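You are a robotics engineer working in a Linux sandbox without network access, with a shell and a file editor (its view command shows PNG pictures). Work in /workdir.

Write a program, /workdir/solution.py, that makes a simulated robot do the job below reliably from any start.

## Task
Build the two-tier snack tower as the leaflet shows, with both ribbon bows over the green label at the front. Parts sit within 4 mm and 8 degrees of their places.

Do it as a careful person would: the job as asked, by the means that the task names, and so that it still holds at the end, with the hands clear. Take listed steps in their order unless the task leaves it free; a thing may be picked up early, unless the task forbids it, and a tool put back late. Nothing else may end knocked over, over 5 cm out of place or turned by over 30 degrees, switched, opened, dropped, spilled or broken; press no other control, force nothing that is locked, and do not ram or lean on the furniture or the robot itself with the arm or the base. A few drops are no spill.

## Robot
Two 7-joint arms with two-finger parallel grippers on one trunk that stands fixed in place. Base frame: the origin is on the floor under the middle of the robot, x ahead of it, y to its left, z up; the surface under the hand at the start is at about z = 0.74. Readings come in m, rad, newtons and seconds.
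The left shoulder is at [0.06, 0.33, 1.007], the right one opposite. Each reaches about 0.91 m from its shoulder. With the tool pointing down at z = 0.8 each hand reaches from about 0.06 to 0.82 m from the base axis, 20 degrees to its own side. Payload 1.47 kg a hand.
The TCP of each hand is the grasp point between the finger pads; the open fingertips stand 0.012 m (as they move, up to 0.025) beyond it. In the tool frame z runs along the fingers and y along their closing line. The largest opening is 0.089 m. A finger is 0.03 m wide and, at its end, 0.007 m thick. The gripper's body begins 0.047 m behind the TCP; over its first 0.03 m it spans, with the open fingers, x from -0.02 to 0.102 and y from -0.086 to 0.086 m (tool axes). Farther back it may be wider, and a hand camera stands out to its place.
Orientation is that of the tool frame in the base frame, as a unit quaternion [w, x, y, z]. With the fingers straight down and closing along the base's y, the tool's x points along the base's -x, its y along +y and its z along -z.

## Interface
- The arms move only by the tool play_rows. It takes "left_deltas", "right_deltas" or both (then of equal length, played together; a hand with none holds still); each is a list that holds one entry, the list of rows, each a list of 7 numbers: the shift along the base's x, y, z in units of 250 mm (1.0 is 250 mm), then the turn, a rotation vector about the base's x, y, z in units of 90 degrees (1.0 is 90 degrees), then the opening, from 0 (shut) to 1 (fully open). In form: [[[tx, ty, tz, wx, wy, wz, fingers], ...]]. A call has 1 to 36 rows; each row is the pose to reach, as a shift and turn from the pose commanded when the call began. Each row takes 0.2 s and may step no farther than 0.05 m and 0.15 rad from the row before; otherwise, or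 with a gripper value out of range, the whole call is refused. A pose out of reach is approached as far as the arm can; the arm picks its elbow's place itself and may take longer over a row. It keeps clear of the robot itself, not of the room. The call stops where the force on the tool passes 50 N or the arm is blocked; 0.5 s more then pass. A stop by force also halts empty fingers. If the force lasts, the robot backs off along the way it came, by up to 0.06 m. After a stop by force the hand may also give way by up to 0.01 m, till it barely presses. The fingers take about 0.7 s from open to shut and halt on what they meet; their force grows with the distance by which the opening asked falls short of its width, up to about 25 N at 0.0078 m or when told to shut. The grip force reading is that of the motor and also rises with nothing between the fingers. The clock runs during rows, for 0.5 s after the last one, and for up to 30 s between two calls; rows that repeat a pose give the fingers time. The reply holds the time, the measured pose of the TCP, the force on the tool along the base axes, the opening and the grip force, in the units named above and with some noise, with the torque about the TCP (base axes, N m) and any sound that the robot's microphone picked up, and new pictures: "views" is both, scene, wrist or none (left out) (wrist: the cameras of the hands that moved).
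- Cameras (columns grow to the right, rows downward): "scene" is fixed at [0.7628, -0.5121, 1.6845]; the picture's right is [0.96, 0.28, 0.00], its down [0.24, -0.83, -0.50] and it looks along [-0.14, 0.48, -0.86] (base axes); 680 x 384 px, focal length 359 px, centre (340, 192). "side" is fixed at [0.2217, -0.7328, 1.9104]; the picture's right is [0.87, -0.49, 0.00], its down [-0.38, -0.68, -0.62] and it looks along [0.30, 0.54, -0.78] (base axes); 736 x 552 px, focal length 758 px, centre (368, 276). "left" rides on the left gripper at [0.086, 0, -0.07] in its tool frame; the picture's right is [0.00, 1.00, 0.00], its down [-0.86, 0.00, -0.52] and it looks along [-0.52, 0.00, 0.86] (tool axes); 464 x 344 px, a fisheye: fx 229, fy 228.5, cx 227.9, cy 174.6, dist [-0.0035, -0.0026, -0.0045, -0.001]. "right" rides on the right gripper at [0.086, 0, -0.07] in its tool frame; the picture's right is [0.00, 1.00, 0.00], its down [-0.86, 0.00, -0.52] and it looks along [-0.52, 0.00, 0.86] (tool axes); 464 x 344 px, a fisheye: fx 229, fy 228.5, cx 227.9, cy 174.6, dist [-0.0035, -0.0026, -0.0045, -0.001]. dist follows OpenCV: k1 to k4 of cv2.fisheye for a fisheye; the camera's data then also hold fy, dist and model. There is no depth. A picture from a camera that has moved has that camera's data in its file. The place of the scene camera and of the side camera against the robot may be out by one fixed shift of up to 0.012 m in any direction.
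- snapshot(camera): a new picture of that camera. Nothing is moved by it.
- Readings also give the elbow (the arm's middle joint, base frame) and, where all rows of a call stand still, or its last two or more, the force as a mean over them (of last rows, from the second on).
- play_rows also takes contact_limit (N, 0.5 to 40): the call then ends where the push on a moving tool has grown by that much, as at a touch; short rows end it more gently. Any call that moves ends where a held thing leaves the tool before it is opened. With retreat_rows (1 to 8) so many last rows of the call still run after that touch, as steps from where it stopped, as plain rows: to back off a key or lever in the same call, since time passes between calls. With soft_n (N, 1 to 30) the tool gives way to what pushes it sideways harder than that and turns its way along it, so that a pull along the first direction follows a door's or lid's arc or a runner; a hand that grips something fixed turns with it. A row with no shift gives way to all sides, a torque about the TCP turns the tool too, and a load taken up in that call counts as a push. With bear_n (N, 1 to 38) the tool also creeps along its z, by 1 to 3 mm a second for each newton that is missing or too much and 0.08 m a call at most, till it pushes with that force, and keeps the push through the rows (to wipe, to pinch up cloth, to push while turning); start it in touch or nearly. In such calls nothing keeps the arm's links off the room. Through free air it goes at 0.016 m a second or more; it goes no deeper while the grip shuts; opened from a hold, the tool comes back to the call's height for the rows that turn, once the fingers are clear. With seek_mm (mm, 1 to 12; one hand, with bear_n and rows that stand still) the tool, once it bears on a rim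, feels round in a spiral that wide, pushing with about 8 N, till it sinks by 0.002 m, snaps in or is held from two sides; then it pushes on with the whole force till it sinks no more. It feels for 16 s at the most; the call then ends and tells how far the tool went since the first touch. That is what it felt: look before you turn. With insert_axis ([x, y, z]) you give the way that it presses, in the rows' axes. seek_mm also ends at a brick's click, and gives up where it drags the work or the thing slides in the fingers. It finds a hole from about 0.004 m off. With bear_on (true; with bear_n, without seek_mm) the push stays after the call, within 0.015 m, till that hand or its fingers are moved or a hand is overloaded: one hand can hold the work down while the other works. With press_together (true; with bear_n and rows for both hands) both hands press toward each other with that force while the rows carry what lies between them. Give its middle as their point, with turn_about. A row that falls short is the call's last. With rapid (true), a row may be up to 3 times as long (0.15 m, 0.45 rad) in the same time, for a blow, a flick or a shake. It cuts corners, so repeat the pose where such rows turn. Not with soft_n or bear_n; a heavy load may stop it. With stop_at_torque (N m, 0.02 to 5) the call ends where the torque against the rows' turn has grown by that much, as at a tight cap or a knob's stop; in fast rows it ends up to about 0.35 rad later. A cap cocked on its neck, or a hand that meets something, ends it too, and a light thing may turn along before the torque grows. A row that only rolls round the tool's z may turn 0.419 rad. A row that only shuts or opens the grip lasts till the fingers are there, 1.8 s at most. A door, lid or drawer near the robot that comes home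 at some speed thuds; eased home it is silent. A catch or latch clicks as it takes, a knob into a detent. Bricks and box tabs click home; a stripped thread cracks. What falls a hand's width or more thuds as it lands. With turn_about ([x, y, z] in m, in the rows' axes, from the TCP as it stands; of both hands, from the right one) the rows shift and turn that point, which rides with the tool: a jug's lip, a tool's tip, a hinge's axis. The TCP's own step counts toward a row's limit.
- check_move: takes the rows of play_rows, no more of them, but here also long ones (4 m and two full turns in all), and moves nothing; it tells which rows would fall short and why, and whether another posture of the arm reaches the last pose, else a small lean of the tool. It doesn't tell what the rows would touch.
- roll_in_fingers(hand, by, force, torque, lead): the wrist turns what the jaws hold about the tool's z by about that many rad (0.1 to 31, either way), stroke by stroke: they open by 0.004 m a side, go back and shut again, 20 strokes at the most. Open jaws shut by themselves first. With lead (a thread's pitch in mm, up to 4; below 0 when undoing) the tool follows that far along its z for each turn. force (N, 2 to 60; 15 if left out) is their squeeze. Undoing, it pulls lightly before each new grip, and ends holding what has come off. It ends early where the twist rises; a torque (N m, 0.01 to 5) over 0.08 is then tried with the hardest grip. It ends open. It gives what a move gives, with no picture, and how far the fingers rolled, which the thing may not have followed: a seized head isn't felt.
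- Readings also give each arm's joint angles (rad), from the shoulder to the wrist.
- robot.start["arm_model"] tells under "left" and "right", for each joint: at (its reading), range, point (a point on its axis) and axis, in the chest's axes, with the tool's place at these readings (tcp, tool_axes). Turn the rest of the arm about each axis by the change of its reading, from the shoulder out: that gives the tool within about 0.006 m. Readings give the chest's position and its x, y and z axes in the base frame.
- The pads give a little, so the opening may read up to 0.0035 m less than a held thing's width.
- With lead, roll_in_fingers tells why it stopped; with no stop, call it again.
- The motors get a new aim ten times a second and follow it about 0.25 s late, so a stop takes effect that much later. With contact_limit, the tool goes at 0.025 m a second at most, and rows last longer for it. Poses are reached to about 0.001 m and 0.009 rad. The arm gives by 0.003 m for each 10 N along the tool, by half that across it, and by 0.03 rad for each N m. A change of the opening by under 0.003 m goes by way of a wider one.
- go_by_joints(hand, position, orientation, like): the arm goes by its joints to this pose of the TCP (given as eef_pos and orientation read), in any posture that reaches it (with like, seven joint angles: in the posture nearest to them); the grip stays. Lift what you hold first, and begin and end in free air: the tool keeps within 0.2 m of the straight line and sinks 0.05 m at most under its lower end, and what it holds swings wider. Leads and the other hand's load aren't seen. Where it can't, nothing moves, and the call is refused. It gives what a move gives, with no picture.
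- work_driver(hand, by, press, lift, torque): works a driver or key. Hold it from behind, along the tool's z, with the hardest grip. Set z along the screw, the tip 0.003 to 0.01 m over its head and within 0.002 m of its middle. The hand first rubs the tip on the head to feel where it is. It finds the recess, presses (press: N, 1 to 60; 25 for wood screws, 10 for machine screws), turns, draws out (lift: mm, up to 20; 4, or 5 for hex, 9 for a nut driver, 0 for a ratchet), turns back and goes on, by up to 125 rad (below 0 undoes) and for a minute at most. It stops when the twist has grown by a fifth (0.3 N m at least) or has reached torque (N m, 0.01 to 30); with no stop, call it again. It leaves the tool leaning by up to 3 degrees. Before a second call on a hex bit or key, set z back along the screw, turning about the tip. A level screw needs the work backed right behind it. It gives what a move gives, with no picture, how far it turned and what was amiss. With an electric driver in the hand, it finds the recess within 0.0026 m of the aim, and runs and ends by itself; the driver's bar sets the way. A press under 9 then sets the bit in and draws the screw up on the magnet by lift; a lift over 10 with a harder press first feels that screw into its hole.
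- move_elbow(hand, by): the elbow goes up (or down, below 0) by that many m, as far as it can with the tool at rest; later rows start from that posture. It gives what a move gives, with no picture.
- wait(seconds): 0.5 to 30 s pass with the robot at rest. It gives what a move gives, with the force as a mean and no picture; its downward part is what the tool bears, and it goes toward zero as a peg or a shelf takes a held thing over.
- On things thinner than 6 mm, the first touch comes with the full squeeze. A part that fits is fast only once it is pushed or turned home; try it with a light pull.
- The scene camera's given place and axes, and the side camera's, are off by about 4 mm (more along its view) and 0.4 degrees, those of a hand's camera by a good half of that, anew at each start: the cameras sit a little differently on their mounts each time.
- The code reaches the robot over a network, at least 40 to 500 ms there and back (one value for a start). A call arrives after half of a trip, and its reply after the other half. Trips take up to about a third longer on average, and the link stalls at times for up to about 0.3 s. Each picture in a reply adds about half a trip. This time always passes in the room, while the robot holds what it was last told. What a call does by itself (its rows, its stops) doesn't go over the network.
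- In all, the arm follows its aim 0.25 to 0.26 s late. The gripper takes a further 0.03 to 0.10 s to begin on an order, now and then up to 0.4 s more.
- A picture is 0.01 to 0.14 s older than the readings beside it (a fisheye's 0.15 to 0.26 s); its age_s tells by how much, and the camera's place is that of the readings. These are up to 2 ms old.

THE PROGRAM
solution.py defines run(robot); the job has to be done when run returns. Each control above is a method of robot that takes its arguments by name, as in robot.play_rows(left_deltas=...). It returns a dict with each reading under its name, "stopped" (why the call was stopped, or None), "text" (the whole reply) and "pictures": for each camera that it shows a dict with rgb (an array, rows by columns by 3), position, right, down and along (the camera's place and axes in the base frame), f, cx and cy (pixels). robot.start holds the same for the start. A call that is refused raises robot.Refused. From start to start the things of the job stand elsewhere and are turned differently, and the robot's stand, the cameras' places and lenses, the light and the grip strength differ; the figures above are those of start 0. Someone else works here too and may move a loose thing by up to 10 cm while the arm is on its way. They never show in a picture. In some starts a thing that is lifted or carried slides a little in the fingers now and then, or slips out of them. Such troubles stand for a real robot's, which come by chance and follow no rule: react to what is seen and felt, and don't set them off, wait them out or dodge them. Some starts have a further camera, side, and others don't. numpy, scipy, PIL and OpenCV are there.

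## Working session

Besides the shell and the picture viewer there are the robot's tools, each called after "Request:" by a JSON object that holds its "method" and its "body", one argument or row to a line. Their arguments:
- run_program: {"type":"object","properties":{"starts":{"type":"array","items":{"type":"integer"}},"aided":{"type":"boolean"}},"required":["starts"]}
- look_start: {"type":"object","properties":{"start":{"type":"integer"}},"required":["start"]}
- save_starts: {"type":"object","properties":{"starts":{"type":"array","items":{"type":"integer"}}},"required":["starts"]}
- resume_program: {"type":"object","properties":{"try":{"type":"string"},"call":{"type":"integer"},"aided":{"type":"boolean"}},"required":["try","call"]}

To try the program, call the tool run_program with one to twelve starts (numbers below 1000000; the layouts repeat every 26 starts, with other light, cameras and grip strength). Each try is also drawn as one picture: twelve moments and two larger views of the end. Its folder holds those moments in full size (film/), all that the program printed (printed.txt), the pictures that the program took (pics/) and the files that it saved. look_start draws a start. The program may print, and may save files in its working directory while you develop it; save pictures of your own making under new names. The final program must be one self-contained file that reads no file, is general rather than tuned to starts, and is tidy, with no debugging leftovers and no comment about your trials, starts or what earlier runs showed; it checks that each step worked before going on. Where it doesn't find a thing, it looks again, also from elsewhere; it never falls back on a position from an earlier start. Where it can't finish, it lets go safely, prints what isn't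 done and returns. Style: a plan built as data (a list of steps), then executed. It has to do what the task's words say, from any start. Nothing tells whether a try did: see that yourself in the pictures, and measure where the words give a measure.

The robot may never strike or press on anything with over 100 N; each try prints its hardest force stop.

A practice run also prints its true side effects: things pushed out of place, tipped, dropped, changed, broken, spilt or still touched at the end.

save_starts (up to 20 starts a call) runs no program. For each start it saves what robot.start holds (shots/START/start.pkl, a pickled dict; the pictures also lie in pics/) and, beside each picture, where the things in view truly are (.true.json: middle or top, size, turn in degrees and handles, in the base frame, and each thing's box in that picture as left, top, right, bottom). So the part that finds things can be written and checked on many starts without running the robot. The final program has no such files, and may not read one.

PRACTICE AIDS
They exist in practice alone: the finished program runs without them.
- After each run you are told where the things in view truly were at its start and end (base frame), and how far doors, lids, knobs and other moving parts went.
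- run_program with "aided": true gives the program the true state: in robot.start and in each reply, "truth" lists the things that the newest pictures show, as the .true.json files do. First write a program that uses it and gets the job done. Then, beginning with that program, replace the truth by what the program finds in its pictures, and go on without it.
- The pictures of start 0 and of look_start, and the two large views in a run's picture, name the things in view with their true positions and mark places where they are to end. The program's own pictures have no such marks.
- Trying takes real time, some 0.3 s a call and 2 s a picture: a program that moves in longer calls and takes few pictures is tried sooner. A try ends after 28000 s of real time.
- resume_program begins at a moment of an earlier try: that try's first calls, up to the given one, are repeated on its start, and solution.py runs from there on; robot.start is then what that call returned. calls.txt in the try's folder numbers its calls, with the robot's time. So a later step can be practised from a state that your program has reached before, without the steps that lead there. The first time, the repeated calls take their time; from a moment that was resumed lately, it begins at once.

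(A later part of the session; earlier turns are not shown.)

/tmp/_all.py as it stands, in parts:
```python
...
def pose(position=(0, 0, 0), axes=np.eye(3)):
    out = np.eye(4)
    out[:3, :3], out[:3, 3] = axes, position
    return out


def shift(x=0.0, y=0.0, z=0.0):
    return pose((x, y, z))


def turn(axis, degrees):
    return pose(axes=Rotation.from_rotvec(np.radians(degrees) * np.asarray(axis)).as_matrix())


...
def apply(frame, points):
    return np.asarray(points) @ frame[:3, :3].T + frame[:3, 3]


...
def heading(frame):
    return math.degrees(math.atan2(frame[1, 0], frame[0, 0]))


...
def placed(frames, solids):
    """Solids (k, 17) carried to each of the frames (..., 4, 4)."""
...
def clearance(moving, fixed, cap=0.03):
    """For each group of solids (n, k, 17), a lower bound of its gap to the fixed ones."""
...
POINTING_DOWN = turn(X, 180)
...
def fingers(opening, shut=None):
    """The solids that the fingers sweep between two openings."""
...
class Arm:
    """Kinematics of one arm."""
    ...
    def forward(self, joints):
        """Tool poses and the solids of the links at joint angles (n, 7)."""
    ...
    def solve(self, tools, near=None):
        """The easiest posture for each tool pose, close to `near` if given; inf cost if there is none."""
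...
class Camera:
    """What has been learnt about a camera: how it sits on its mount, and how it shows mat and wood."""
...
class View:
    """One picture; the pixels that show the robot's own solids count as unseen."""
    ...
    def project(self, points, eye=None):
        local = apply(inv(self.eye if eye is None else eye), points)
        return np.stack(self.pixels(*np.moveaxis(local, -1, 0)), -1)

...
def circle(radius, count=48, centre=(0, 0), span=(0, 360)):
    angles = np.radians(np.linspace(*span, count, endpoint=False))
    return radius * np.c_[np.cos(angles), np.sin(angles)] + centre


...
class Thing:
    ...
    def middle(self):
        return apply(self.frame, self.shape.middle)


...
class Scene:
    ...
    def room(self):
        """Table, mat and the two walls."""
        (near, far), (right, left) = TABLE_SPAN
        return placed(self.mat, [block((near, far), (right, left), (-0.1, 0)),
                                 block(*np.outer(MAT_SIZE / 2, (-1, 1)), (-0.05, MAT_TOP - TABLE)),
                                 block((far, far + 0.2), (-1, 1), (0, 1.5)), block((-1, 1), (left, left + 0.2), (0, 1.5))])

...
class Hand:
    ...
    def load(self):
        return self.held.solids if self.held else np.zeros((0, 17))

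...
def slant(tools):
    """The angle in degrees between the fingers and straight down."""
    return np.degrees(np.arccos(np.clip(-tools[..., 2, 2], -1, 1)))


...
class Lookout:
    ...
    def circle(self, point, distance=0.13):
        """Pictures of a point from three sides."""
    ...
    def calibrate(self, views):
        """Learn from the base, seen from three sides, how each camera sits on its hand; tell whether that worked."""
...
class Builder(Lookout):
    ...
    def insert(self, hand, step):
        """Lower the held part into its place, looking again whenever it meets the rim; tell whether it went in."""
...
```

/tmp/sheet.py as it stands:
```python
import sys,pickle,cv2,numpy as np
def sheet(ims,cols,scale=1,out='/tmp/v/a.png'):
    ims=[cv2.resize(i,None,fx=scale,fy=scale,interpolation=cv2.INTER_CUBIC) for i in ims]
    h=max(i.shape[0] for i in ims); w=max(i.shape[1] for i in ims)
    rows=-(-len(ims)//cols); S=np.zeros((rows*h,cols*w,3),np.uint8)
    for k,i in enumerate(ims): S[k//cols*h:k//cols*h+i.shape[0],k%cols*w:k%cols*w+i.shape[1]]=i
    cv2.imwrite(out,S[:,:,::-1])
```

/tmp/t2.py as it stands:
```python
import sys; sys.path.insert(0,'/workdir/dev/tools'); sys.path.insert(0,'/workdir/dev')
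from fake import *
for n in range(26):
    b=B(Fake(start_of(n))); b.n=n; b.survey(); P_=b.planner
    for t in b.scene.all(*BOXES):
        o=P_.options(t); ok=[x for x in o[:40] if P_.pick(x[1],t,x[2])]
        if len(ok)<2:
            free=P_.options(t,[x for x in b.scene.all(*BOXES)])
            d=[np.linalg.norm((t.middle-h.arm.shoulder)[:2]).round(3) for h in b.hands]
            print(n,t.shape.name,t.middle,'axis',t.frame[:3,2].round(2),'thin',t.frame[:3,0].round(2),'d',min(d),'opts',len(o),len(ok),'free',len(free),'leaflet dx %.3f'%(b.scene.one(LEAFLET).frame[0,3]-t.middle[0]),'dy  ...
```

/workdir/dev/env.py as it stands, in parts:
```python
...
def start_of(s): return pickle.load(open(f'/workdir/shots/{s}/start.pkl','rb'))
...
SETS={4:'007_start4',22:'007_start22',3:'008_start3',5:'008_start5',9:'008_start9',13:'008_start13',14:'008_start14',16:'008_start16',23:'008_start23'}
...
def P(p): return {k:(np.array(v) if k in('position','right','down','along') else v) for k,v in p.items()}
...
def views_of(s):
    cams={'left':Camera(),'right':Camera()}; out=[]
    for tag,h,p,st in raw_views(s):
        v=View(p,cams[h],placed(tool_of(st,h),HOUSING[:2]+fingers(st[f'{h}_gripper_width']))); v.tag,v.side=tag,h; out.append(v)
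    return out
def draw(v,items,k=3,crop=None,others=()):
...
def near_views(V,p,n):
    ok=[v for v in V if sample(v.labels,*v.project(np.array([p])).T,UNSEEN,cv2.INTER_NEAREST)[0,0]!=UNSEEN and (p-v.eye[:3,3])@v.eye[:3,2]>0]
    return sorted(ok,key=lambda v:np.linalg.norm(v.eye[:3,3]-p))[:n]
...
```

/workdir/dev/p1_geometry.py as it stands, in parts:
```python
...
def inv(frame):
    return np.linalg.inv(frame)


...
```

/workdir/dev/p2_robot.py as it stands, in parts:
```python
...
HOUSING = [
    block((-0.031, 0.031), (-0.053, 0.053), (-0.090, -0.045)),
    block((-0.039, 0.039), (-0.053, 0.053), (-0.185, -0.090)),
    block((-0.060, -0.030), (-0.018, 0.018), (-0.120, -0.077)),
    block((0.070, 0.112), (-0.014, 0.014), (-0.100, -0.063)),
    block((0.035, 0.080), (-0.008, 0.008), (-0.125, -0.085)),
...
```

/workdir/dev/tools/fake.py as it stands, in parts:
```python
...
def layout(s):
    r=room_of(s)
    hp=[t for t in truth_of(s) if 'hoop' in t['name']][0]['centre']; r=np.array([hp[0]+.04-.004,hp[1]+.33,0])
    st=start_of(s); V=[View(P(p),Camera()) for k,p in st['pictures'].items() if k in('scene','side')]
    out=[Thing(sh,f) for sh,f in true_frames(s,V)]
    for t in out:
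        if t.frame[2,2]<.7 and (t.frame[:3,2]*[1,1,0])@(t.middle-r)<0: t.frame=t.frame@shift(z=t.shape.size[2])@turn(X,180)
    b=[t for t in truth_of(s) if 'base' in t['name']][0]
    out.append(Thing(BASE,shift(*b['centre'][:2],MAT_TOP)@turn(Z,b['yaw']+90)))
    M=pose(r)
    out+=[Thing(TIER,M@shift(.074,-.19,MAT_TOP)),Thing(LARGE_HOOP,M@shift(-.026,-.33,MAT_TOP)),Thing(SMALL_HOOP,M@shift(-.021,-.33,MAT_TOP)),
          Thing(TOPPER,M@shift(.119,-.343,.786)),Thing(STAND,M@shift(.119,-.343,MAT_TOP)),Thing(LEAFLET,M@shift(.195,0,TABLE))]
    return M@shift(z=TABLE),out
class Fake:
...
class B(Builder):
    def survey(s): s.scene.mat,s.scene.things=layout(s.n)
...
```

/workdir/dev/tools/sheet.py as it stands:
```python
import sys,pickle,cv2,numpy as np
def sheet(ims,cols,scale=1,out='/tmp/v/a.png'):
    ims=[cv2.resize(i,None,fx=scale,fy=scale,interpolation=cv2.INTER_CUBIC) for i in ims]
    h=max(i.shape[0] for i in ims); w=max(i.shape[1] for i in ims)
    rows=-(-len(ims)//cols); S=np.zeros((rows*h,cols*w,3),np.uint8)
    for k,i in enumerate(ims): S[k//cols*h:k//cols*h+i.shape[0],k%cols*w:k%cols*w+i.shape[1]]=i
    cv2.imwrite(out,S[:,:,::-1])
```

```bash
cd /workdir/dev; grep -h leaflet /tmp/o1 /tmp/o2 | head -3; python3 - <<'E' 2>&1 | cut -c1-220 | head -80
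import sys; sys.path.insert(0,'/workdir/dev/tools'); sys.path.insert(0,'/workdir/dev')
from fake import *
for s in SETS:
    d=dict(pickle.load(open(f'/tmp/scene{s}.pkl','rb'))); M,_=layout(s); print(s,(inv(M)@d['leaflet'])[:3,3],round(heading(d['leaflet']),1),end=' | ')
print()
for n,p in ((3,(.852,.185)),(4,(.909,.337)),(16,(.867,.165)),(18,(.88,.22)),(19,(.903,.197)),(22,(.927,-.26))):
    b=B(Fake(start_of(n))); b.n=n; b.survey(); S=b.scene
    t=min(S.things,key=lambda t:np.linalg.norm(t.middle[:2]-p)); hand=b.hands[int(p[1]>0)]
    G=[g for g in GRIPS[t.shape] if g.gap>.005]; T=t.frame@np.array([g.frame for g in G]); q,c=hand.arm.solve(T)
    print(n,t.shape.name,'shoulder',hand.arm.shoulder,'reachable',np.isfinite(c).sum(),'wall dx',S.mat[0,3]+.365-p[0])
    for g,tt,qq,cc in zip(G,T,q,c):
        if np.isfinite(cc) and slant(tt)<95:
            r=[]
            for nm,ob in (('room',S.room()),('leaf',S.one(LEAFLET).solids)):
                r+=[nm]+[int(1e3*clearance(x,ob)[0]) for x in (placed(tt[None],fingers(g.opening,g.width)),placed(tt[None],HOUSING),hand.arm.forward(qq[None])[1])]
            print('   slant %.0f z'%slant(tt),tt[:3,2].round(2),'cam',tt[:3,0].round(1),'w',g.width,'cost %.1f'%cc,*r)
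E
```

```text
4 [ 0.178  -0.0001  0.    ] 0.0 | 22 [ 0.1769 -0.0001  0.    ] -0.0 | 3 [ 0.1808 -0.0238  0.    ] -0.2 | 5 [0.178  0.0012 0.    ] 0.1 | 9 [0.1862 0.0026 0.    ] 0.5 | 13 [0.1777 0.0006 0.    ] 0.0 | 14 [0.1772 0.0005 0. 
3 green pack shoulder [0.06   0.33   1.0069] reachable 41 wall dx 0.126
   slant 90 z [ 0.45 -0.89  0.  ] cam [0.9 0.5 0. ] w 0.038 cost 1.1 room -52 -43 -29 leaf 20 30 30
   slant 90 z [ 0.45 -0.89  0.  ] cam [0.9 0.5 0. ] w 0.038 cost 3.1 room -52 -43 -29 leaf 19 30 30
   slant 90 z [ 0.67 -0.74  0.  ] cam [0.7 0.7 0. ] w 0.038 cost 0.7 room -52 -43 -38 leaf 19 30 30
   slant 90 z [ 0.67 -0.74  0.  ] cam [0.7 0.7 0. ] w 0.038 cost 0.7 room -52 -43 -38 leaf 18 30 30
   slant 90 z [ 0.84 -0.54  0.  ] cam [0.5 0.8 0. ] w 0.038 cost 1.0 room -52 -43 -38 leaf 8 30 30
   slant 90 z [ 0.95 -0.31  0.  ] cam [0.3 1.  0. ] w 0.038 cost 0.0 room -52 -43 -113 leaf 8 30 30
   slant 90 z [ 1.   -0.05  0.  ] cam [0.1 1.  0. ] w 0.038 cost 0.0 room -52 -43 -113 leaf 10 30 30
   slant 90 z [0.98 0.21 0.  ] cam [-0.2  1.  -0. ] w 0.038 cost 0.9 room -52 -43 -38 leaf 8 30 30
   slant 90 z [0.89 0.45 0.  ] cam [-0.5  0.9 -0. ] w 0.038 cost 0.7 room -52 -43 -38 leaf 2 20 30
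   slant 90 z [0.74 0.67 0.  ] cam [-0.7  0.7 -0. ] w 0.038 cost 1.4 room -52 -43 -38 leaf -4 4 30
   slant 90 z [ 1.   -0.05  0.  ] cam [ 0.  0. -1.] w 0.022 cost 1.3 room -6 -61 -38 leaf -3 30 30
   slant 75 z [ 0.96 -0.05 -0.26] cam [-0.3  0.  -1. ] w 0.022 cost 1.2 room 0 -69 -58 leaf -4 30 30
   slant 60 z [ 0.86 -0.05 -0.5 ] cam [-0.5  0.  -0.9] w 0.022 cost 0.5 room 0 -48 14 leaf -3 30 30
   slant 45 z [ 0.71 -0.04 -0.71] cam [-0.7  0.  -0.7] w 0.022 cost 1.6 room 3 -11 30 leaf -4 30 30
   slant 45 z [ 0.71 -0.04 -0.71] cam [-0.7  0.  -0.7] w 0.022 cost 1.6 room 3 -11 30 leaf -5 25 30
   slant 30 z [ 0.5  -0.03 -0.87] cam [-0.9  0.  -0.5] w 0.022 cost 0.5 room 3 22 30 leaf -4 26 30
   slant 30 z [ 0.5  -0.03 -0.87] cam [-0.9  0.  -0.5] w 0.022 cost 0.7 room 3 22 30 leaf -5 10 30
   slant 15 z [ 0.26 -0.01 -0.97] cam [-1.   0.1 -0.3] w 0.022 cost 2.7 room 5 30 30 leaf -4 9 30
   slant 90 z [0.74 0.67 0.  ] cam [ 0.7 -0.7  0. ] w 0.038 cost 1.4 room -52 -43 -38 leaf -4 -30 30
   slant 90 z [0.74 0.67 0.  ] cam [ 0.7 -0.7  0. ] w 0.038 cost 6.4 room -52 -43 -38 leaf -16 -17 30
   slant 90 z [0.89 0.45 0.  ] cam [ 0.5 -0.9  0. ] w 0.038 cost 0.7 room -52 -43 -38 leaf 2 0 30
   slant 90 z [0.98 0.21 0.  ] cam [ 0.2 -1.  -0. ] w 0.038 cost 0.9 room -52 -43 -38 leaf 8 30 30
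   slant 90 z [ 1.   -0.05  0.  ] cam [-0.1 -1.  -0. ] w 0.038 cost 0.0 room -52 -43 -113 leaf 10 30 30
   slant 90 z [ 0.95 -0.31  0.  ] cam [-0.3 -1.  -0. ] w 0.038 cost 0.0 room -52 -43 -113 leaf 8 30 30
   slant 90 z [ 0.84 -0.54  0.  ] cam [-0.5 -0.8 -0. ] w 0.038 cost 1.0 room -52 -43 -38 leaf 8 30 30
   slant 90 z [ 0.67 -0.74  0.  ] cam [-0.7 -0.7 -0. ] w 0.038 cost 0.7 room -52 -43 -38 leaf 19 30 30
   slant 90 z [ 0.67 -0.74  0.  ] cam [-0.7 -0.7 -0. ] w 0.038 cost 0.7 room -52 -43 -38 leaf 18 30 30
   slant 90 z [ 0.45 -0.89 -0.  ] cam [-0.9 -0.5 -0. ] w 0.038 cost 1.1 room -52 -43 -29 leaf 20 30 30
   slant 90 z [ 0.45 -0.89 -0.  ] cam [-0.9 -0.5 -0. ] w 0.038 cost 3.1 room -52 -43 -29 leaf 19 30 30
   slant 15 z [ 0.26 -0.01 -0.97] cam [ 1.  -0.1  0.3] w 0.022 cost 1.4 room 5 30 30 leaf -4 8 30
   slant 30 z [ 0.5  -0.03 -0.87] cam [ 0.9 -0.   0.5] w 0.022 cost 0.3 room 3 30 30 leaf -4 9 30
   slant 30 z [ 0.5  -0.03 -0.87] cam [ 0.9 -0.   0.5] w 0.022 cost 0.0 room 3 30 30 leaf -5 8 30
   slant 45 z [ 0.71 -0.04 -0.71] cam [ 0.7 -0.   0.7] w 0.022 cost 1.5 room 3 30 30 leaf -4 30 30
   slant 45 z [ 0.71 -0.04 -0.71] cam [ 0.7 -0.   0.7] w 0.022 cost 1.6 room 3 30 30 leaf -5 21 30
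   slant 60 z [ 0.86 -0.05 -0.5 ] cam [ 0.5 -0.   0.9] w 0.022 cost 0.0 room 0 3 15 leaf -3 30 30
   slant 75 z [ 0.96 -0.05 -0.26] cam [ 0.3 -0.   1. ] w 0.022 cost 0.0 room 0 -24 -54 leaf -4 30 30
   slant 90 z [ 1.   -0.05  0.  ] cam [-0. -0.  1.] w 0.022 cost 0.0 room -6 -41 -113 leaf -3 30 30
4 brown pack shoulder [0.06  0.33  1.007] reachable 24 wall dx 0.07199999999999995
   slant 90 z [ 0.93  0.37 -0.  ] cam [-0. -0. -1.] w 0.038 cost 0.9 room 30 -39 15 leaf -9 -4 30
   slant 90 z [0.93 0.37 0.  ] cam [-0. -0.  1.] w 0.038 cost 1.5 room 2 -41 -38 leaf -1 -10 30
   slant 90 z [ 0.93  0.37 -0.  ] cam [-0. -0. -1.] w 0.038 cost 0.9 room 30 -56 -1 leaf -1 -8 30
   slant 90 z [0.93 0.37 0.  ] cam [-0. -0.  1.] w 0.038 cost 1.5 room 19 -24 -21 leaf 7 -10 30
   slant 75 z [ 0.9   0.36 -0.26] cam [-0.2 -0.1 -1. ] w 0.038 cost 0.7 room 30 -14 30 leaf -12 2 30
   slant 75 z [ 0.9   0.36 -0.26] cam [-0.2 -0.1 -1. ] w 0.038 cost 0.8 room 30 -32 30 leaf -9 -1 30
   slant 60 z [ 0.8   0.32 -0.5 ] cam [-0.5 -0.2 -0.9] w 0.038 cost 0.5 room 30 8 30 leaf -9 5 30
   slant 60 z [ 0.8   0.32 -0.5 ] cam [-0.5 -0.2 -0.9] w 0.038 cost 0.5 room 30 -6 30 leaf -10 2 30
   slant 45 z [ 0.66  0.26 -0.71] cam [-0.7 -0.3 -0.7] w 0.038 cost 0.1 room 30 30 30 leaf -5 9 30
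   slant 45 z [ 0.66  0.26 -0.71] cam [-0.7 -0.3 -0.7] w 0.038 cost 0.1 room 30 22 30 leaf -8 6 30
   slant 45 z [ 0.66  0.26 -0.71] cam [0.7 0.3 0.7] w 0.038 cost 0.1 room 30 30 30 leaf -5 9 30
   slant 45 z [ 0.66  0.26 -0.71] cam [0.7 0.3 0.7] w 0.038 cost 0.1 room 30 30 30 leaf -8 6 30
   slant 60 z [ 0.8   0.32 -0.5 ] cam [0.5 0.2 0.9] w 0.038 cost 0.5 room 30 30 30 leaf -9 5 30
   slant 60 z [ 0.8   0.32 -0.5 ] cam [0.5 0.2 0.9] w 0.038 cost 0.5 room 30 30 30 leaf -10 2 30
   slant 75 z [ 0.9   0.36 -0.26] cam [0.2 0.1 1. ] w 0.038 cost 0.7 room 30 30 30 leaf -12 2 30
   slant 75 z [ 0.9   0.36 -0.26] cam [0.2 0.1 1. ] w 0.038 cost 0.8 room 30 18 30 leaf -9 -1 30
   slant 90 z [ 0.93  0.37 -0.  ] cam [0. 0. 1.] w 0.038 cost 1.4 room 30 3 15 leaf -9 -4 30
   slant 90 z [0.93 0.37 0.  ] cam [ 0.  0. -1.] w 0.038 cost 0.9 room 2 -61 -38 leaf -1 -10 30
   slant 90 z [ 0.93  0.37 -0.  ] cam [0. 0. 1.] w 0.038 cost 1.5 room 30 -4 -1 leaf -1 -8 30
   slant 90 z [0.93 0.37 0.  ] cam [ 0.  0. -1.] w 0.038 cost 0.9 room 19 -66 -21 leaf 7 -10 30
16 green pack shoulder [0.06   0.3297 1.007 ] reachable 28 wall dx 0.11499999999999999
   slant 45 z [ 0.47 -0.53 -0.71] cam [ 0.5 -0.5  0.7] w 0.038 cost 0.1 room 30 30 30 leaf -6 30 30
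   slant 45 z [ 0.47 -0.53 -0.71] cam [ 0.5 -0.5  0.7] w 0.038 cost 0.1 room 30 30 30 leaf -8 26 30
   slant 60 z [ 0.58 -0.64 -0.5 ] cam [ 0.3 -0.4  0.9] w 0.038 cost 0.3 room 30 30 30 leaf -5 30 30
   slant 60 z [ 0.58 -0.64 -0.5 ] cam [ 0.3 -0.4  0.9] w 0.038 cost 0.3 room 30 30 30 leaf -8 30 30
   slant 75 z [ 0.65 -0.72 -0.26] cam [ 0.2 -0.2  1. ] w 0.038 cost 0.5 room 30 29 30 leaf -7 30 30
   slant 75 z [ 0.65 -0.72 -0.26] cam [ 0.2 -0.2  1. ] w 0.038 cost 0.5 room 30 12 30 leaf -9 30 30
   slant 90 z [ 0.67 -0.74 -0.  ] cam [ 0. -0.  1.] w 0.038 cost 0.7 room 30 3 15 leaf -12 30 30
   slant 90 z [ 0.67 -0.74  0.  ] cam [ 0. -0. -1.] w 0.038 cost 0.7 room -6 -61 -38 leaf -1 30 30
   slant 90 z [ 0.67 -0.74 -0.  ] cam [ 0. -0.  1.] w 0.038 cost 0.7 room 30 -13 -1 leaf -9 30 30
   slant 90 z [ 0.67 -0.74  0.  ] cam [ 0. -0. -1.] w 0.038 cost 0.7 room 10 -66 -21 leaf -5 30 30
   slant 60 z [ 0.64  0.58 -0.5 ] cam [0.4 0.3 0.9] w 0.022 cost 3.1 room 30 30 30 leaf -19 -2 30
   slant 75 z [ 0.72  0.65 -0.26] cam [0.2 0.2 1. ] w 0.022 cost 4.0 room 30 29 30 leaf -23 -13 30
   slant 90 z [ 0.67 -0.74 -0.  ] cam [-0.  0. -1.] w 0.038 cost 0.7 room 30 -39 15 leaf -12 30 30
   slant 90 z [ 0.67 -0.74  0.  ] cam [-0.  0.  1.] w 0.038 cost 0.7 room -6 -41 -38 leaf -1 30 30
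   slant 90 z [ 0.67 -0.74 -0.  ] cam [-0.  0. -1.] w 0.038 cost 0.7 room 30 -56 -1 leaf -9 30 30
   slant 90 z [ 0.67 -0.74  0.  ] cam [-0.  0.  1.] w 0.038 cost 0.7 room 10 -24 -21 leaf -5 30 30
   slant 75 z [ 0.65 -0.72 -0.26] cam [-0.2  0.2 -1. ] w 0.038 cost 0.5 room 30 -17 30 leaf -7 30 30
   slant 75 z [ 0.65 -0.72 -0.26] cam [-0.2  0.2 -1. ] w 0.038 cost 0.5 room 30 -32 30 leaf -9 30 30
   slant 60 z [ 0.58 -0.64 -0.5 ] cam [-0.3  0.4 -0.9] w 0.038 cost 0.3 room 30 6 30 leaf -5 30 30
```

```bash
cd /workdir/dev; python3 - <<'E' 2>&1 | cut -c1-220 | head -30
import sys; sys.path.insert(0,'/workdir/dev/tools'); sys.path.insert(0,'/workdir/dev')
from fake import *
ims=[]
for s,p in ((3,(.852,.185,.77)),(4,(.909,.337,.79)),(16,(.867,.165,.79)),(22,(.927,-.26,.79))):
    d=dict(pickle.load(open(f'/tmp/scene{s}.pkl','rb'))); V=views_of(s); calibrate(s,V)
    print(s,d['leaflet'][:3,3])
    for v in near_views(V,np.array(p),3):
        c=v.project(np.array([p]))[0]; big=draw(v,[(LEAFLET,d['leaflet'])],2)
        ims.append(cv2.getRectSubPix(big,(400,360),(float(c[0]*2),float(c[1]*2))))
sheet(ims,3)
E
```

```text
3 [ 0.7938 -0.0738  0.74  ]
4 [0.794  0.0399 0.74  ]
16 [ 0.8031 -0.13    0.74  ]
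22 [0.7939 0.0399 0.74  ]
```

View /tmp/v/a.png

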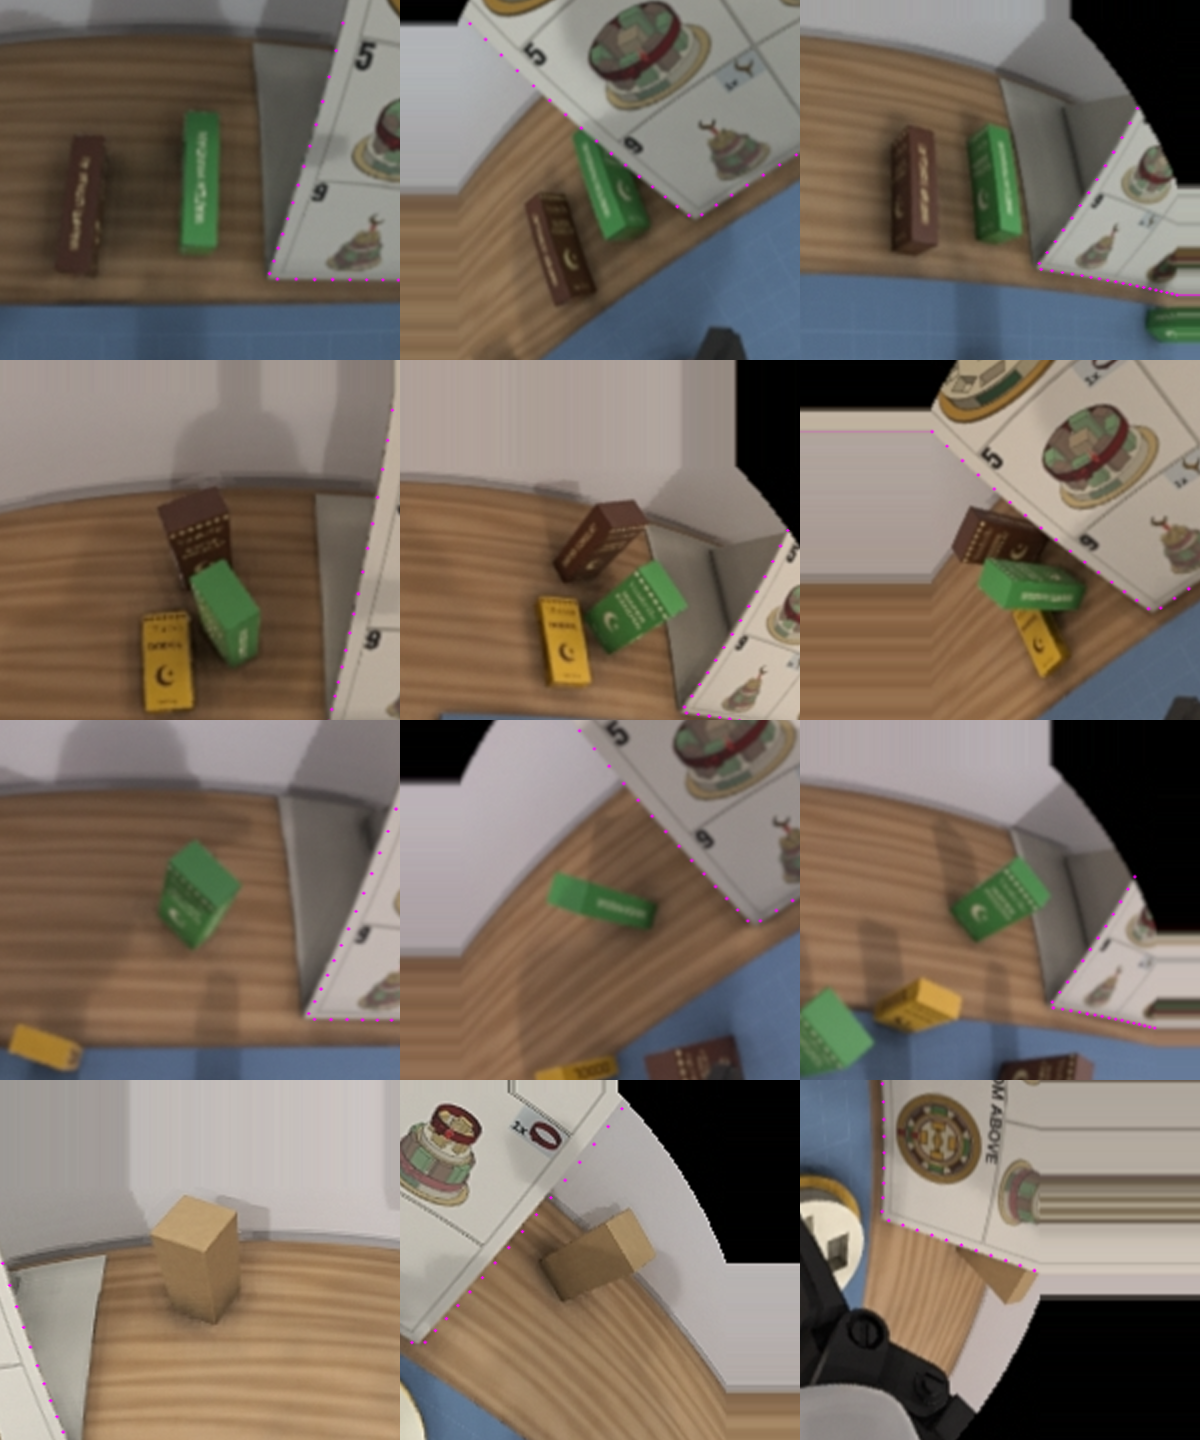

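```bash
cd /workdir/dev; python3 - <<'E' 2>&1 | cut -c1-220 | head -60
import sys; sys.path.insert(0,'/workdir/dev/tools'); sys.path.insert(0,'/workdir/dev')
from fake import *
ims=[]
for s in SETS:
    d=dict(pickle.load(open(f'/tmp/scene{s}.pkl','rb'))); V=views_of(s); calibrate(s,V); F=d['leaflet']; M,_=layout(s)
    out=[]
    for dx in (-.012,-.006,0,.006):
        r=fit(LEAFLET,shift(dx)@F,V,(.005,.005,0,0,.02,.02),reach=4,pivot=F); G=inv(M)@r.frame
        out.append(f'{G[0,3]:.4f} {G[1,3]:.4f} tilt {np.degrees(np.arcsin(G[0,2])):.1f} s {r.support:.2f}')
    print(s,' | '.join(out))
    if s in(16,9):
        for v in near_views(V,apply(F,(0.05,0,.1)),3): ims.append(draw(v,[(LEAFLET,F)],1))
sheet(ims,3)
E
```

```text
4 0.1645 0.0026 tilt 0.8 s 0.76 | 0.1782 -0.0000 tilt -0.4 s 0.93 | 0.1782 -0.0000 tilt -0.3 s 0.94 | 0.1782 -0.0000 tilt -0.3 s 0.94
22 0.1630 0.0046 tilt 2.3 s 0.64 | 0.1770 -0.0001 tilt -0.4 s 0.85 | 0.1770 -0.0001 tilt -0.4 s 0.86 | 0.1770 -0.0001 tilt -0.4 s 0.86
3 0.1630 -0.0212 tilt 3.9 s 0.62 | 0.1808 -0.0237 tilt -0.2 s 0.84 | 0.1808 -0.0237 tilt -0.2 s 0.83 | 0.1880 -0.0234 tilt -2.9 s 0.47
5 0.1639 0.0050 tilt 1.1 s 0.58 | 0.1779 0.0011 tilt 0.4 s 0.82 | 0.1779 0.0011 tilt 0.4 s 0.81 | 0.1779 0.0012 tilt 0.2 s 0.81
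9 0.1784 0.0072 tilt -0.0 s 0.44 | 0.1862 0.0027 tilt -0.2 s 0.89 | 0.1862 0.0027 tilt -0.3 s 0.89 | 0.1862 0.0027 tilt -0.3 s 0.89
13 0.1638 0.0041 tilt 1.4 s 0.59 | 0.1776 0.0006 tilt 0.1 s 0.85 | 0.1777 0.0006 tilt 0.1 s 0.85 | 0.1777 0.0007 tilt 0.0 s 0.84
14 0.1631 0.0043 tilt 3.0 s 0.63 | 0.1772 0.0005 tilt -0.1 s 0.88 | 0.1772 0.0005 tilt -0.1 s 0.88 | 0.1772 0.0005 tilt -0.2 s 0.88
16 0.1787 -0.0708 tilt -1.1 s 0.43 | 0.1861 -0.0700 tilt -0.2 s 0.76 | 0.1861 -0.0700 tilt -0.2 s 0.76 | 0.1861 -0.0700 tilt -0.2 s 0.76
23 0.1646 -0.0039 tilt 2.5 s 0.60 | 0.1818 -0.0086 tilt 0.2 s 0.74 | 0.1818 -0.0087 tilt 0.2 s 0.74 | 0.1818 -0.0087 tilt 0.1 s 0.74
```

View /tmp/v/a.png

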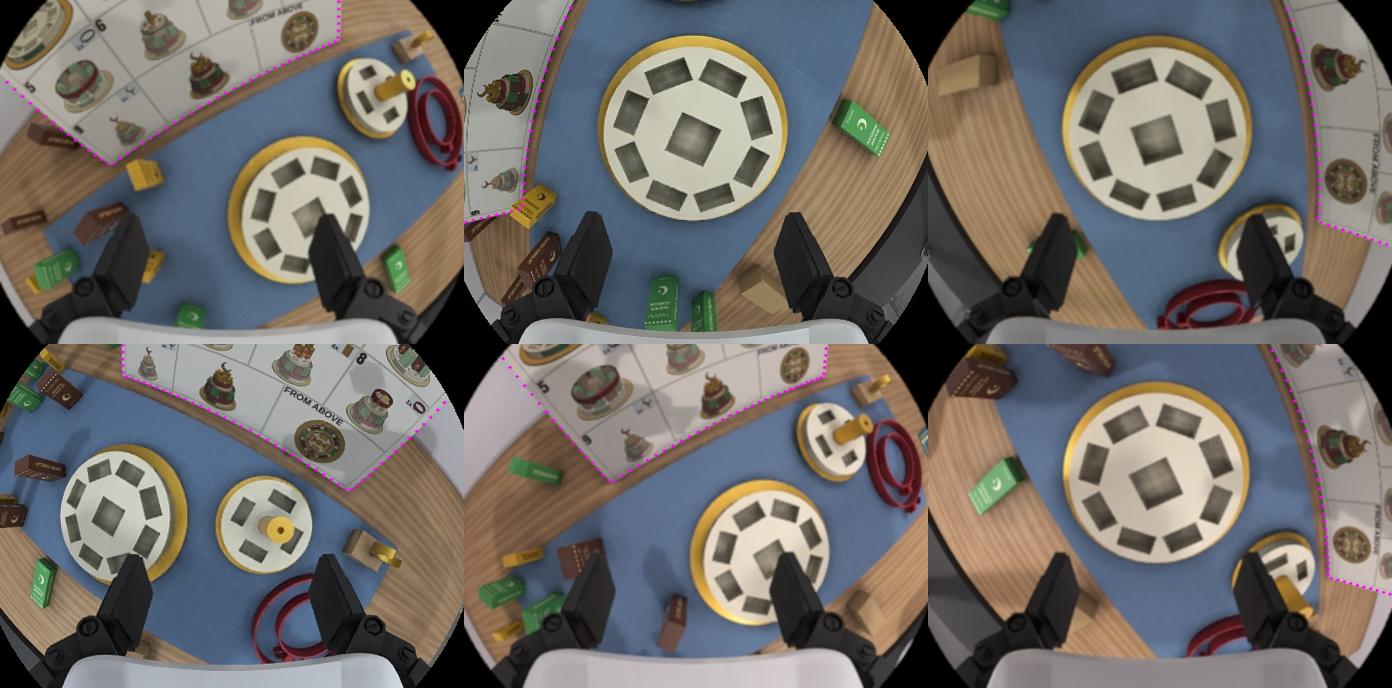

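```bash
cd /workdir/dev; python3 - <<'E' 2>&1 | cut -c1-220 | head -60
import sys; sys.path.insert(0,'/workdir/dev/tools'); sys.path.insert(0,'/workdir/dev')
from fake import *
out={}
for s in range(26):
    M,things=layout(s); st=start_of(s); V=[View(P(p),Camera()) for k,p in st['pictures'].items() if k in('scene','side')]
    base=[t for t in things if t.shape is BASE][0]
    for v in V:
        f=fit(BASE,base.frame,[v],reach=8); v.given=pose(base.frame[:3,3]-f.frame[:3,3])@v.given
    best=max((fit(LEAFLET,M@shift(x,y),V,(.005,.01,0,0,0,.01),reach=5) for x in(.178,.186) for y in np.arange(-.12,.121,.015)),key=lambda r:r.support)
    G=inv(M)@best.frame; out[s]=G[1,3]
    print(s,G[:2,3].round(3),round(best.support,2),end=' | ' if s%4<3 else '\n')
pickle.dump(out,open('/workdir/dev/tools/leaf.pkl','wb'))
E
sed -i 's|Thing(LEAFLET,M@shift(.195,0,TABLE))|Thing(LEAFLET,M@shift(.18,pickle.load(open("/workdir/dev/tools/leaf.pkl","rb"))[s],TABLE))|' tools/fake.py;  python3 /tmp/t2.py 2>&1 | cut -c1-200 | head -50
```

```text
0 [ 0.179 -0.001] 0.75 | 1 [ 0.18  -0.016] 0.72 | 2 [ 0.176 -0.001] 0.63 | 3 [ 0.18  -0.025] 0.65
4 [0.178 0.001] 0.72 | 5 [ 0.175 -0.003] 0.65 | 6 [ 0.179 -0.015] 0.7 | 7 [0.181 0.015] 0.82
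8 [ 0.176 -0.003] 0.77 | 9 [0.185 0.002] 0.77 | 10 [ 0.177 -0.001] 0.71 | 11 [ 0.176 -0.   ] 0.73
12 [0.183 0.004] 0.75 | 13 [ 0.178 -0.001] 0.79 | 14 [ 0.178 -0.001] 0.8 | 15 [0.183 0.044] 0.76
16 [ 0.185 -0.071] 0.65 | 17 [ 0.177 -0.   ] 0.69 | 18 [0.177 0.   ] 0.76 | 19 [0.181 0.023] 0.62
20 [0.184 0.011] 0.9 | 21 [ 0.178 -0.001] 0.69 | 22 [ 0.176 -0.   ] 0.73 | 23 [ 0.182 -0.009] 0.75
24 [0.186 0.06 ] 0.7 | 25 [ 0.178 -0.001] 0.78 | 
2 toffee bar [0.773 0.151 0.784] axis [0. 0. 1.] thin [-0.07  1.    0.  ] d 0.735 opts 0 0 free 52 leaflet dx 0.024 dy 0.311
3 green pack [0.852 0.185 0.759] axis [ 1.   -0.05  0.  ] thin [0.05 1.   0.  ] d 0.805 opts 0 0 free 8 leaflet dx -0.059 dy 0.235
4 brown pack [0.69  0.593 0.759] axis [-0.05  1.   -0.  ] thin [1.   0.05 0.  ] d 0.683 opts 12 0 free 32 leaflet dx 0.106 dy 0.553
4 brown pack [0.909 0.337 0.786] axis [0. 0. 1.] thin [-0.93 -0.37  0.  ] d 0.849 opts 0 0 free 0 leaflet dx -0.113 dy 0.297
5 green pack [0.836 0.323 0.751] axis [ 1.    0.07 -0.  ] thin [-0. -0. -1.] d 0.776 opts 2 0 free 20 leaflet dx -0.039 dy 0.283
7 toffee bar [0.606 0.248 0.784] axis [0. 0. 1.] thin [-0.99 -0.1   0.  ] d 0.552 opts 0 0 free 104 leaflet dx 0.191 dy 0.258
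8 green pack [0.892 0.296 0.751] axis [ 1.   -0.07  0.  ] thin [ 0. -0. -1.] d 0.833 opts 0 0 free 12 leaflet dx -0.045 dy 0.306
18 green pack [0.88  0.22  0.786] axis [0. 0. 1.] thin [ 0.39 -0.92  0.  ] d 0.827 opts 0 0 free 0 leaflet dx -0.083 dy 0.280
19 toffee bar [0.903 0.197 0.775] axis [0. 0. 1.] thin [-0.96 -0.29  0.  ] d 0.854 opts 0 0 free 0 leaflet dx -0.108 dy 0.270
22 card column [ 0.927 -0.26   0.787] axis [0. 0. 1.] thin [-0.48 -0.87  0.  ] d 0.87 opts 0 0 free 0 leaflet dx -0.130 dy -0.300
24 toffee bar [0.904 0.199 0.775] axis [0. 0. 1.] thin [0.1  0.99 0.  ] d 0.854 opts 0 0 free 8 leaflet dx -0.057 dy 0.309
```

```bash
cd /workdir/dev; for n in 6 10 13 25; do python3 tools/fake.py $n 2>&1 | grep -v '\] off\|\] now\|gripped\|down at' | grep -B4 -m1 'UNREACH\|Trouble' | cut -c1-150; echo; done; python3 - <<'E'
import sys; sys.path.insert(0,'/workdir/dev')
from env import *
a=Arm(start_of(0),'right'); print(a.low,a.high,a.signs, a.shoulder)
for y in(-.114,):
  for x in (.31,.36):
    for yaw in range(0,360,45):
        T=[pose((x,y,z))@turn(Z,yaw)@POINTING_DOWN for z in(.8,.9,1.)]
        q,c=a.solve(T); print(x,yaw,c.round(1),q[1].round(2))
E
```

```text
[0] set down [0.3641 0.068  0.748 ] [0.94 0.34 0.  ] 15
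[0] STEP the toffee bar at the front of the upper tier 363
[0] fetch right toffee bar [0.397 0.08  0.748] slant 30 0.032 0.007 0.986
[0] set down [ 0.362 -0.095  0.74 ] [0. 0. 1.] 60
   UNREACHED right [ 0.3104 -0.1138  0.8426]

[0] fetch left brown pack [0.392 0.268 0.751] slant 30 0.038 0.007 3.01
[0] set down [0.397 0.045 0.74 ] [ 0. -0.  1.] 60
[0] STEP the brown pack at the front left of the base 258
[0] fetch left brown pack [0.397 0.045 0.786] slant 8.54e-07 0.022 0.007 0.00117
Trouble with the brown pack at the front left of the base: the left arm found no free way.

[0] INSERT the green pack at the back of the base [ 0.  0. -2.] 0 [ 0.1 -0.8 -0.1]
[0] STEP the green pack at the right of the base 51.4
[0] fetch left green pack [0.391 0.286 0.751] slant 30 0.038 0.007 3.31
[0] set down [0.327 0.13  0.74 ] [ 0. -0.  1.] 60
   UNREACHED left [0.3054 0.13   0.8941]

[0] fetch right green pack [0.362 0.075 0.759] slant 30 0.022 0.007 0.999
[0] set down [ 0.397 -0.065  0.74 ] [0. 0. 1.] 60
[0] STEP the green pack at the front of the base 142
[0] fetch left green pack [ 0.397 -0.065  0.786] slant 0 0.038 0.007 2.11e-07
Trouble with the green pack at the front of the base: the right arm found no free way.

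[-3.0543 -2.0246 -3.0543 -0.0524 -3.0543 -1.6581 -3.0543] [3.0543 2.0595 3.0543 3.1591 3.0543 3.1067 3.0543] [1. 1. 1. 1. 1. 1. 1.] [ 0.0599 -0.33    1.007 ]
0.31 0 [0. 0. 0.] [ 0.71 -0.39  0.01  2.63  0.    0.9   0.71]
0.31 45 [0. 0. 0.] [ 0.71 -0.39 -0.    2.63 -0.    0.9  -0.07]
0.31 90 [0. 0. 0.] [ 0.71 -0.39  0.    2.63  0.    0.9  -0.86]
0.31 135 [0. 0. 0.] [ 0.72 -0.39 -0.    2.63 -0.    0.9  -1.64]
0.31 180 [0. 0. 0.] [ 0.71 -0.39  0.    2.63  0.    0.9  -2.43]
0.31 225 [1.4 1.4 1.5] [ 0.19 -0.44  0.51  2.62  0.27  0.93  2.85]
0.31 270 [0. 0. 0.] [ 0.71 -0.39  0.    2.63  0.    0.9   2.28]
0.31 315 [0. 0. 0.] [ 0.71 -0.39  0.    2.63  0.    0.9   1.5 ]
0.36 0 [0. 0. 0.] [ 0.62 -0.25  0.01  2.5   0.    0.88  0.62]
0.36 45 [0. 0. 0.] [ 0.63 -0.25 -0.01  2.5  -0.    0.88 -0.16]
0.36 90 [0. 0. 0.] [ 0.62 -0.25  0.    2.5   0.    0.88 -0.95]
0.36 135 [0. 0. 0.] [ 0.63 -0.25 -0.01  2.5  -0.    0.88 -1.73]
0.36 180 [0.1 0.  0. ] [ 0.7  -0.25 -0.07  2.5  -0.02  0.88 -2.5 ]
0.36 225 [1.4 1.2 1.2] [-0.05 -0.31  0.66  2.5   0.24  0.91  2.79]
0.36 270 [0. 0. 0.] [ 0.63 -0.25 -0.    2.5  -0.    0.88  2.19]
0.36 315 [0. 0. 0.] [ 0.62 -0.25  0.01  2.5   0.    0.88  1.41]
```

```bash
cd /workdir/dev; python3 - <<'E'
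import sys; sys.path.insert(0,'/workdir/dev')
from env import *
ims=[]
for s,k in ((0,'scene'),(4,'scene'),(9,'scene'),(15,'scene')):
    st=start_of(s); v=View(P(st['pictures'][k]),Camera()); im=v.image.copy()
    for z in (.74,1.0,1.2):
        for x in (0,.1,.2):
            for y in (-.3,-.2,-.1,0,.1,.2,.3):
                p=v.project(np.array([[x,y,z]]))[0]; cv2.circle(im,tuple(p.astype(int).tolist()),2,{.74:(0,255,0),1.0:(255,0,255),1.2:(0,255,255)}[z],-1)
    ims.append(im)
sheet(ims,2)
E
```

```text
(no output)
```

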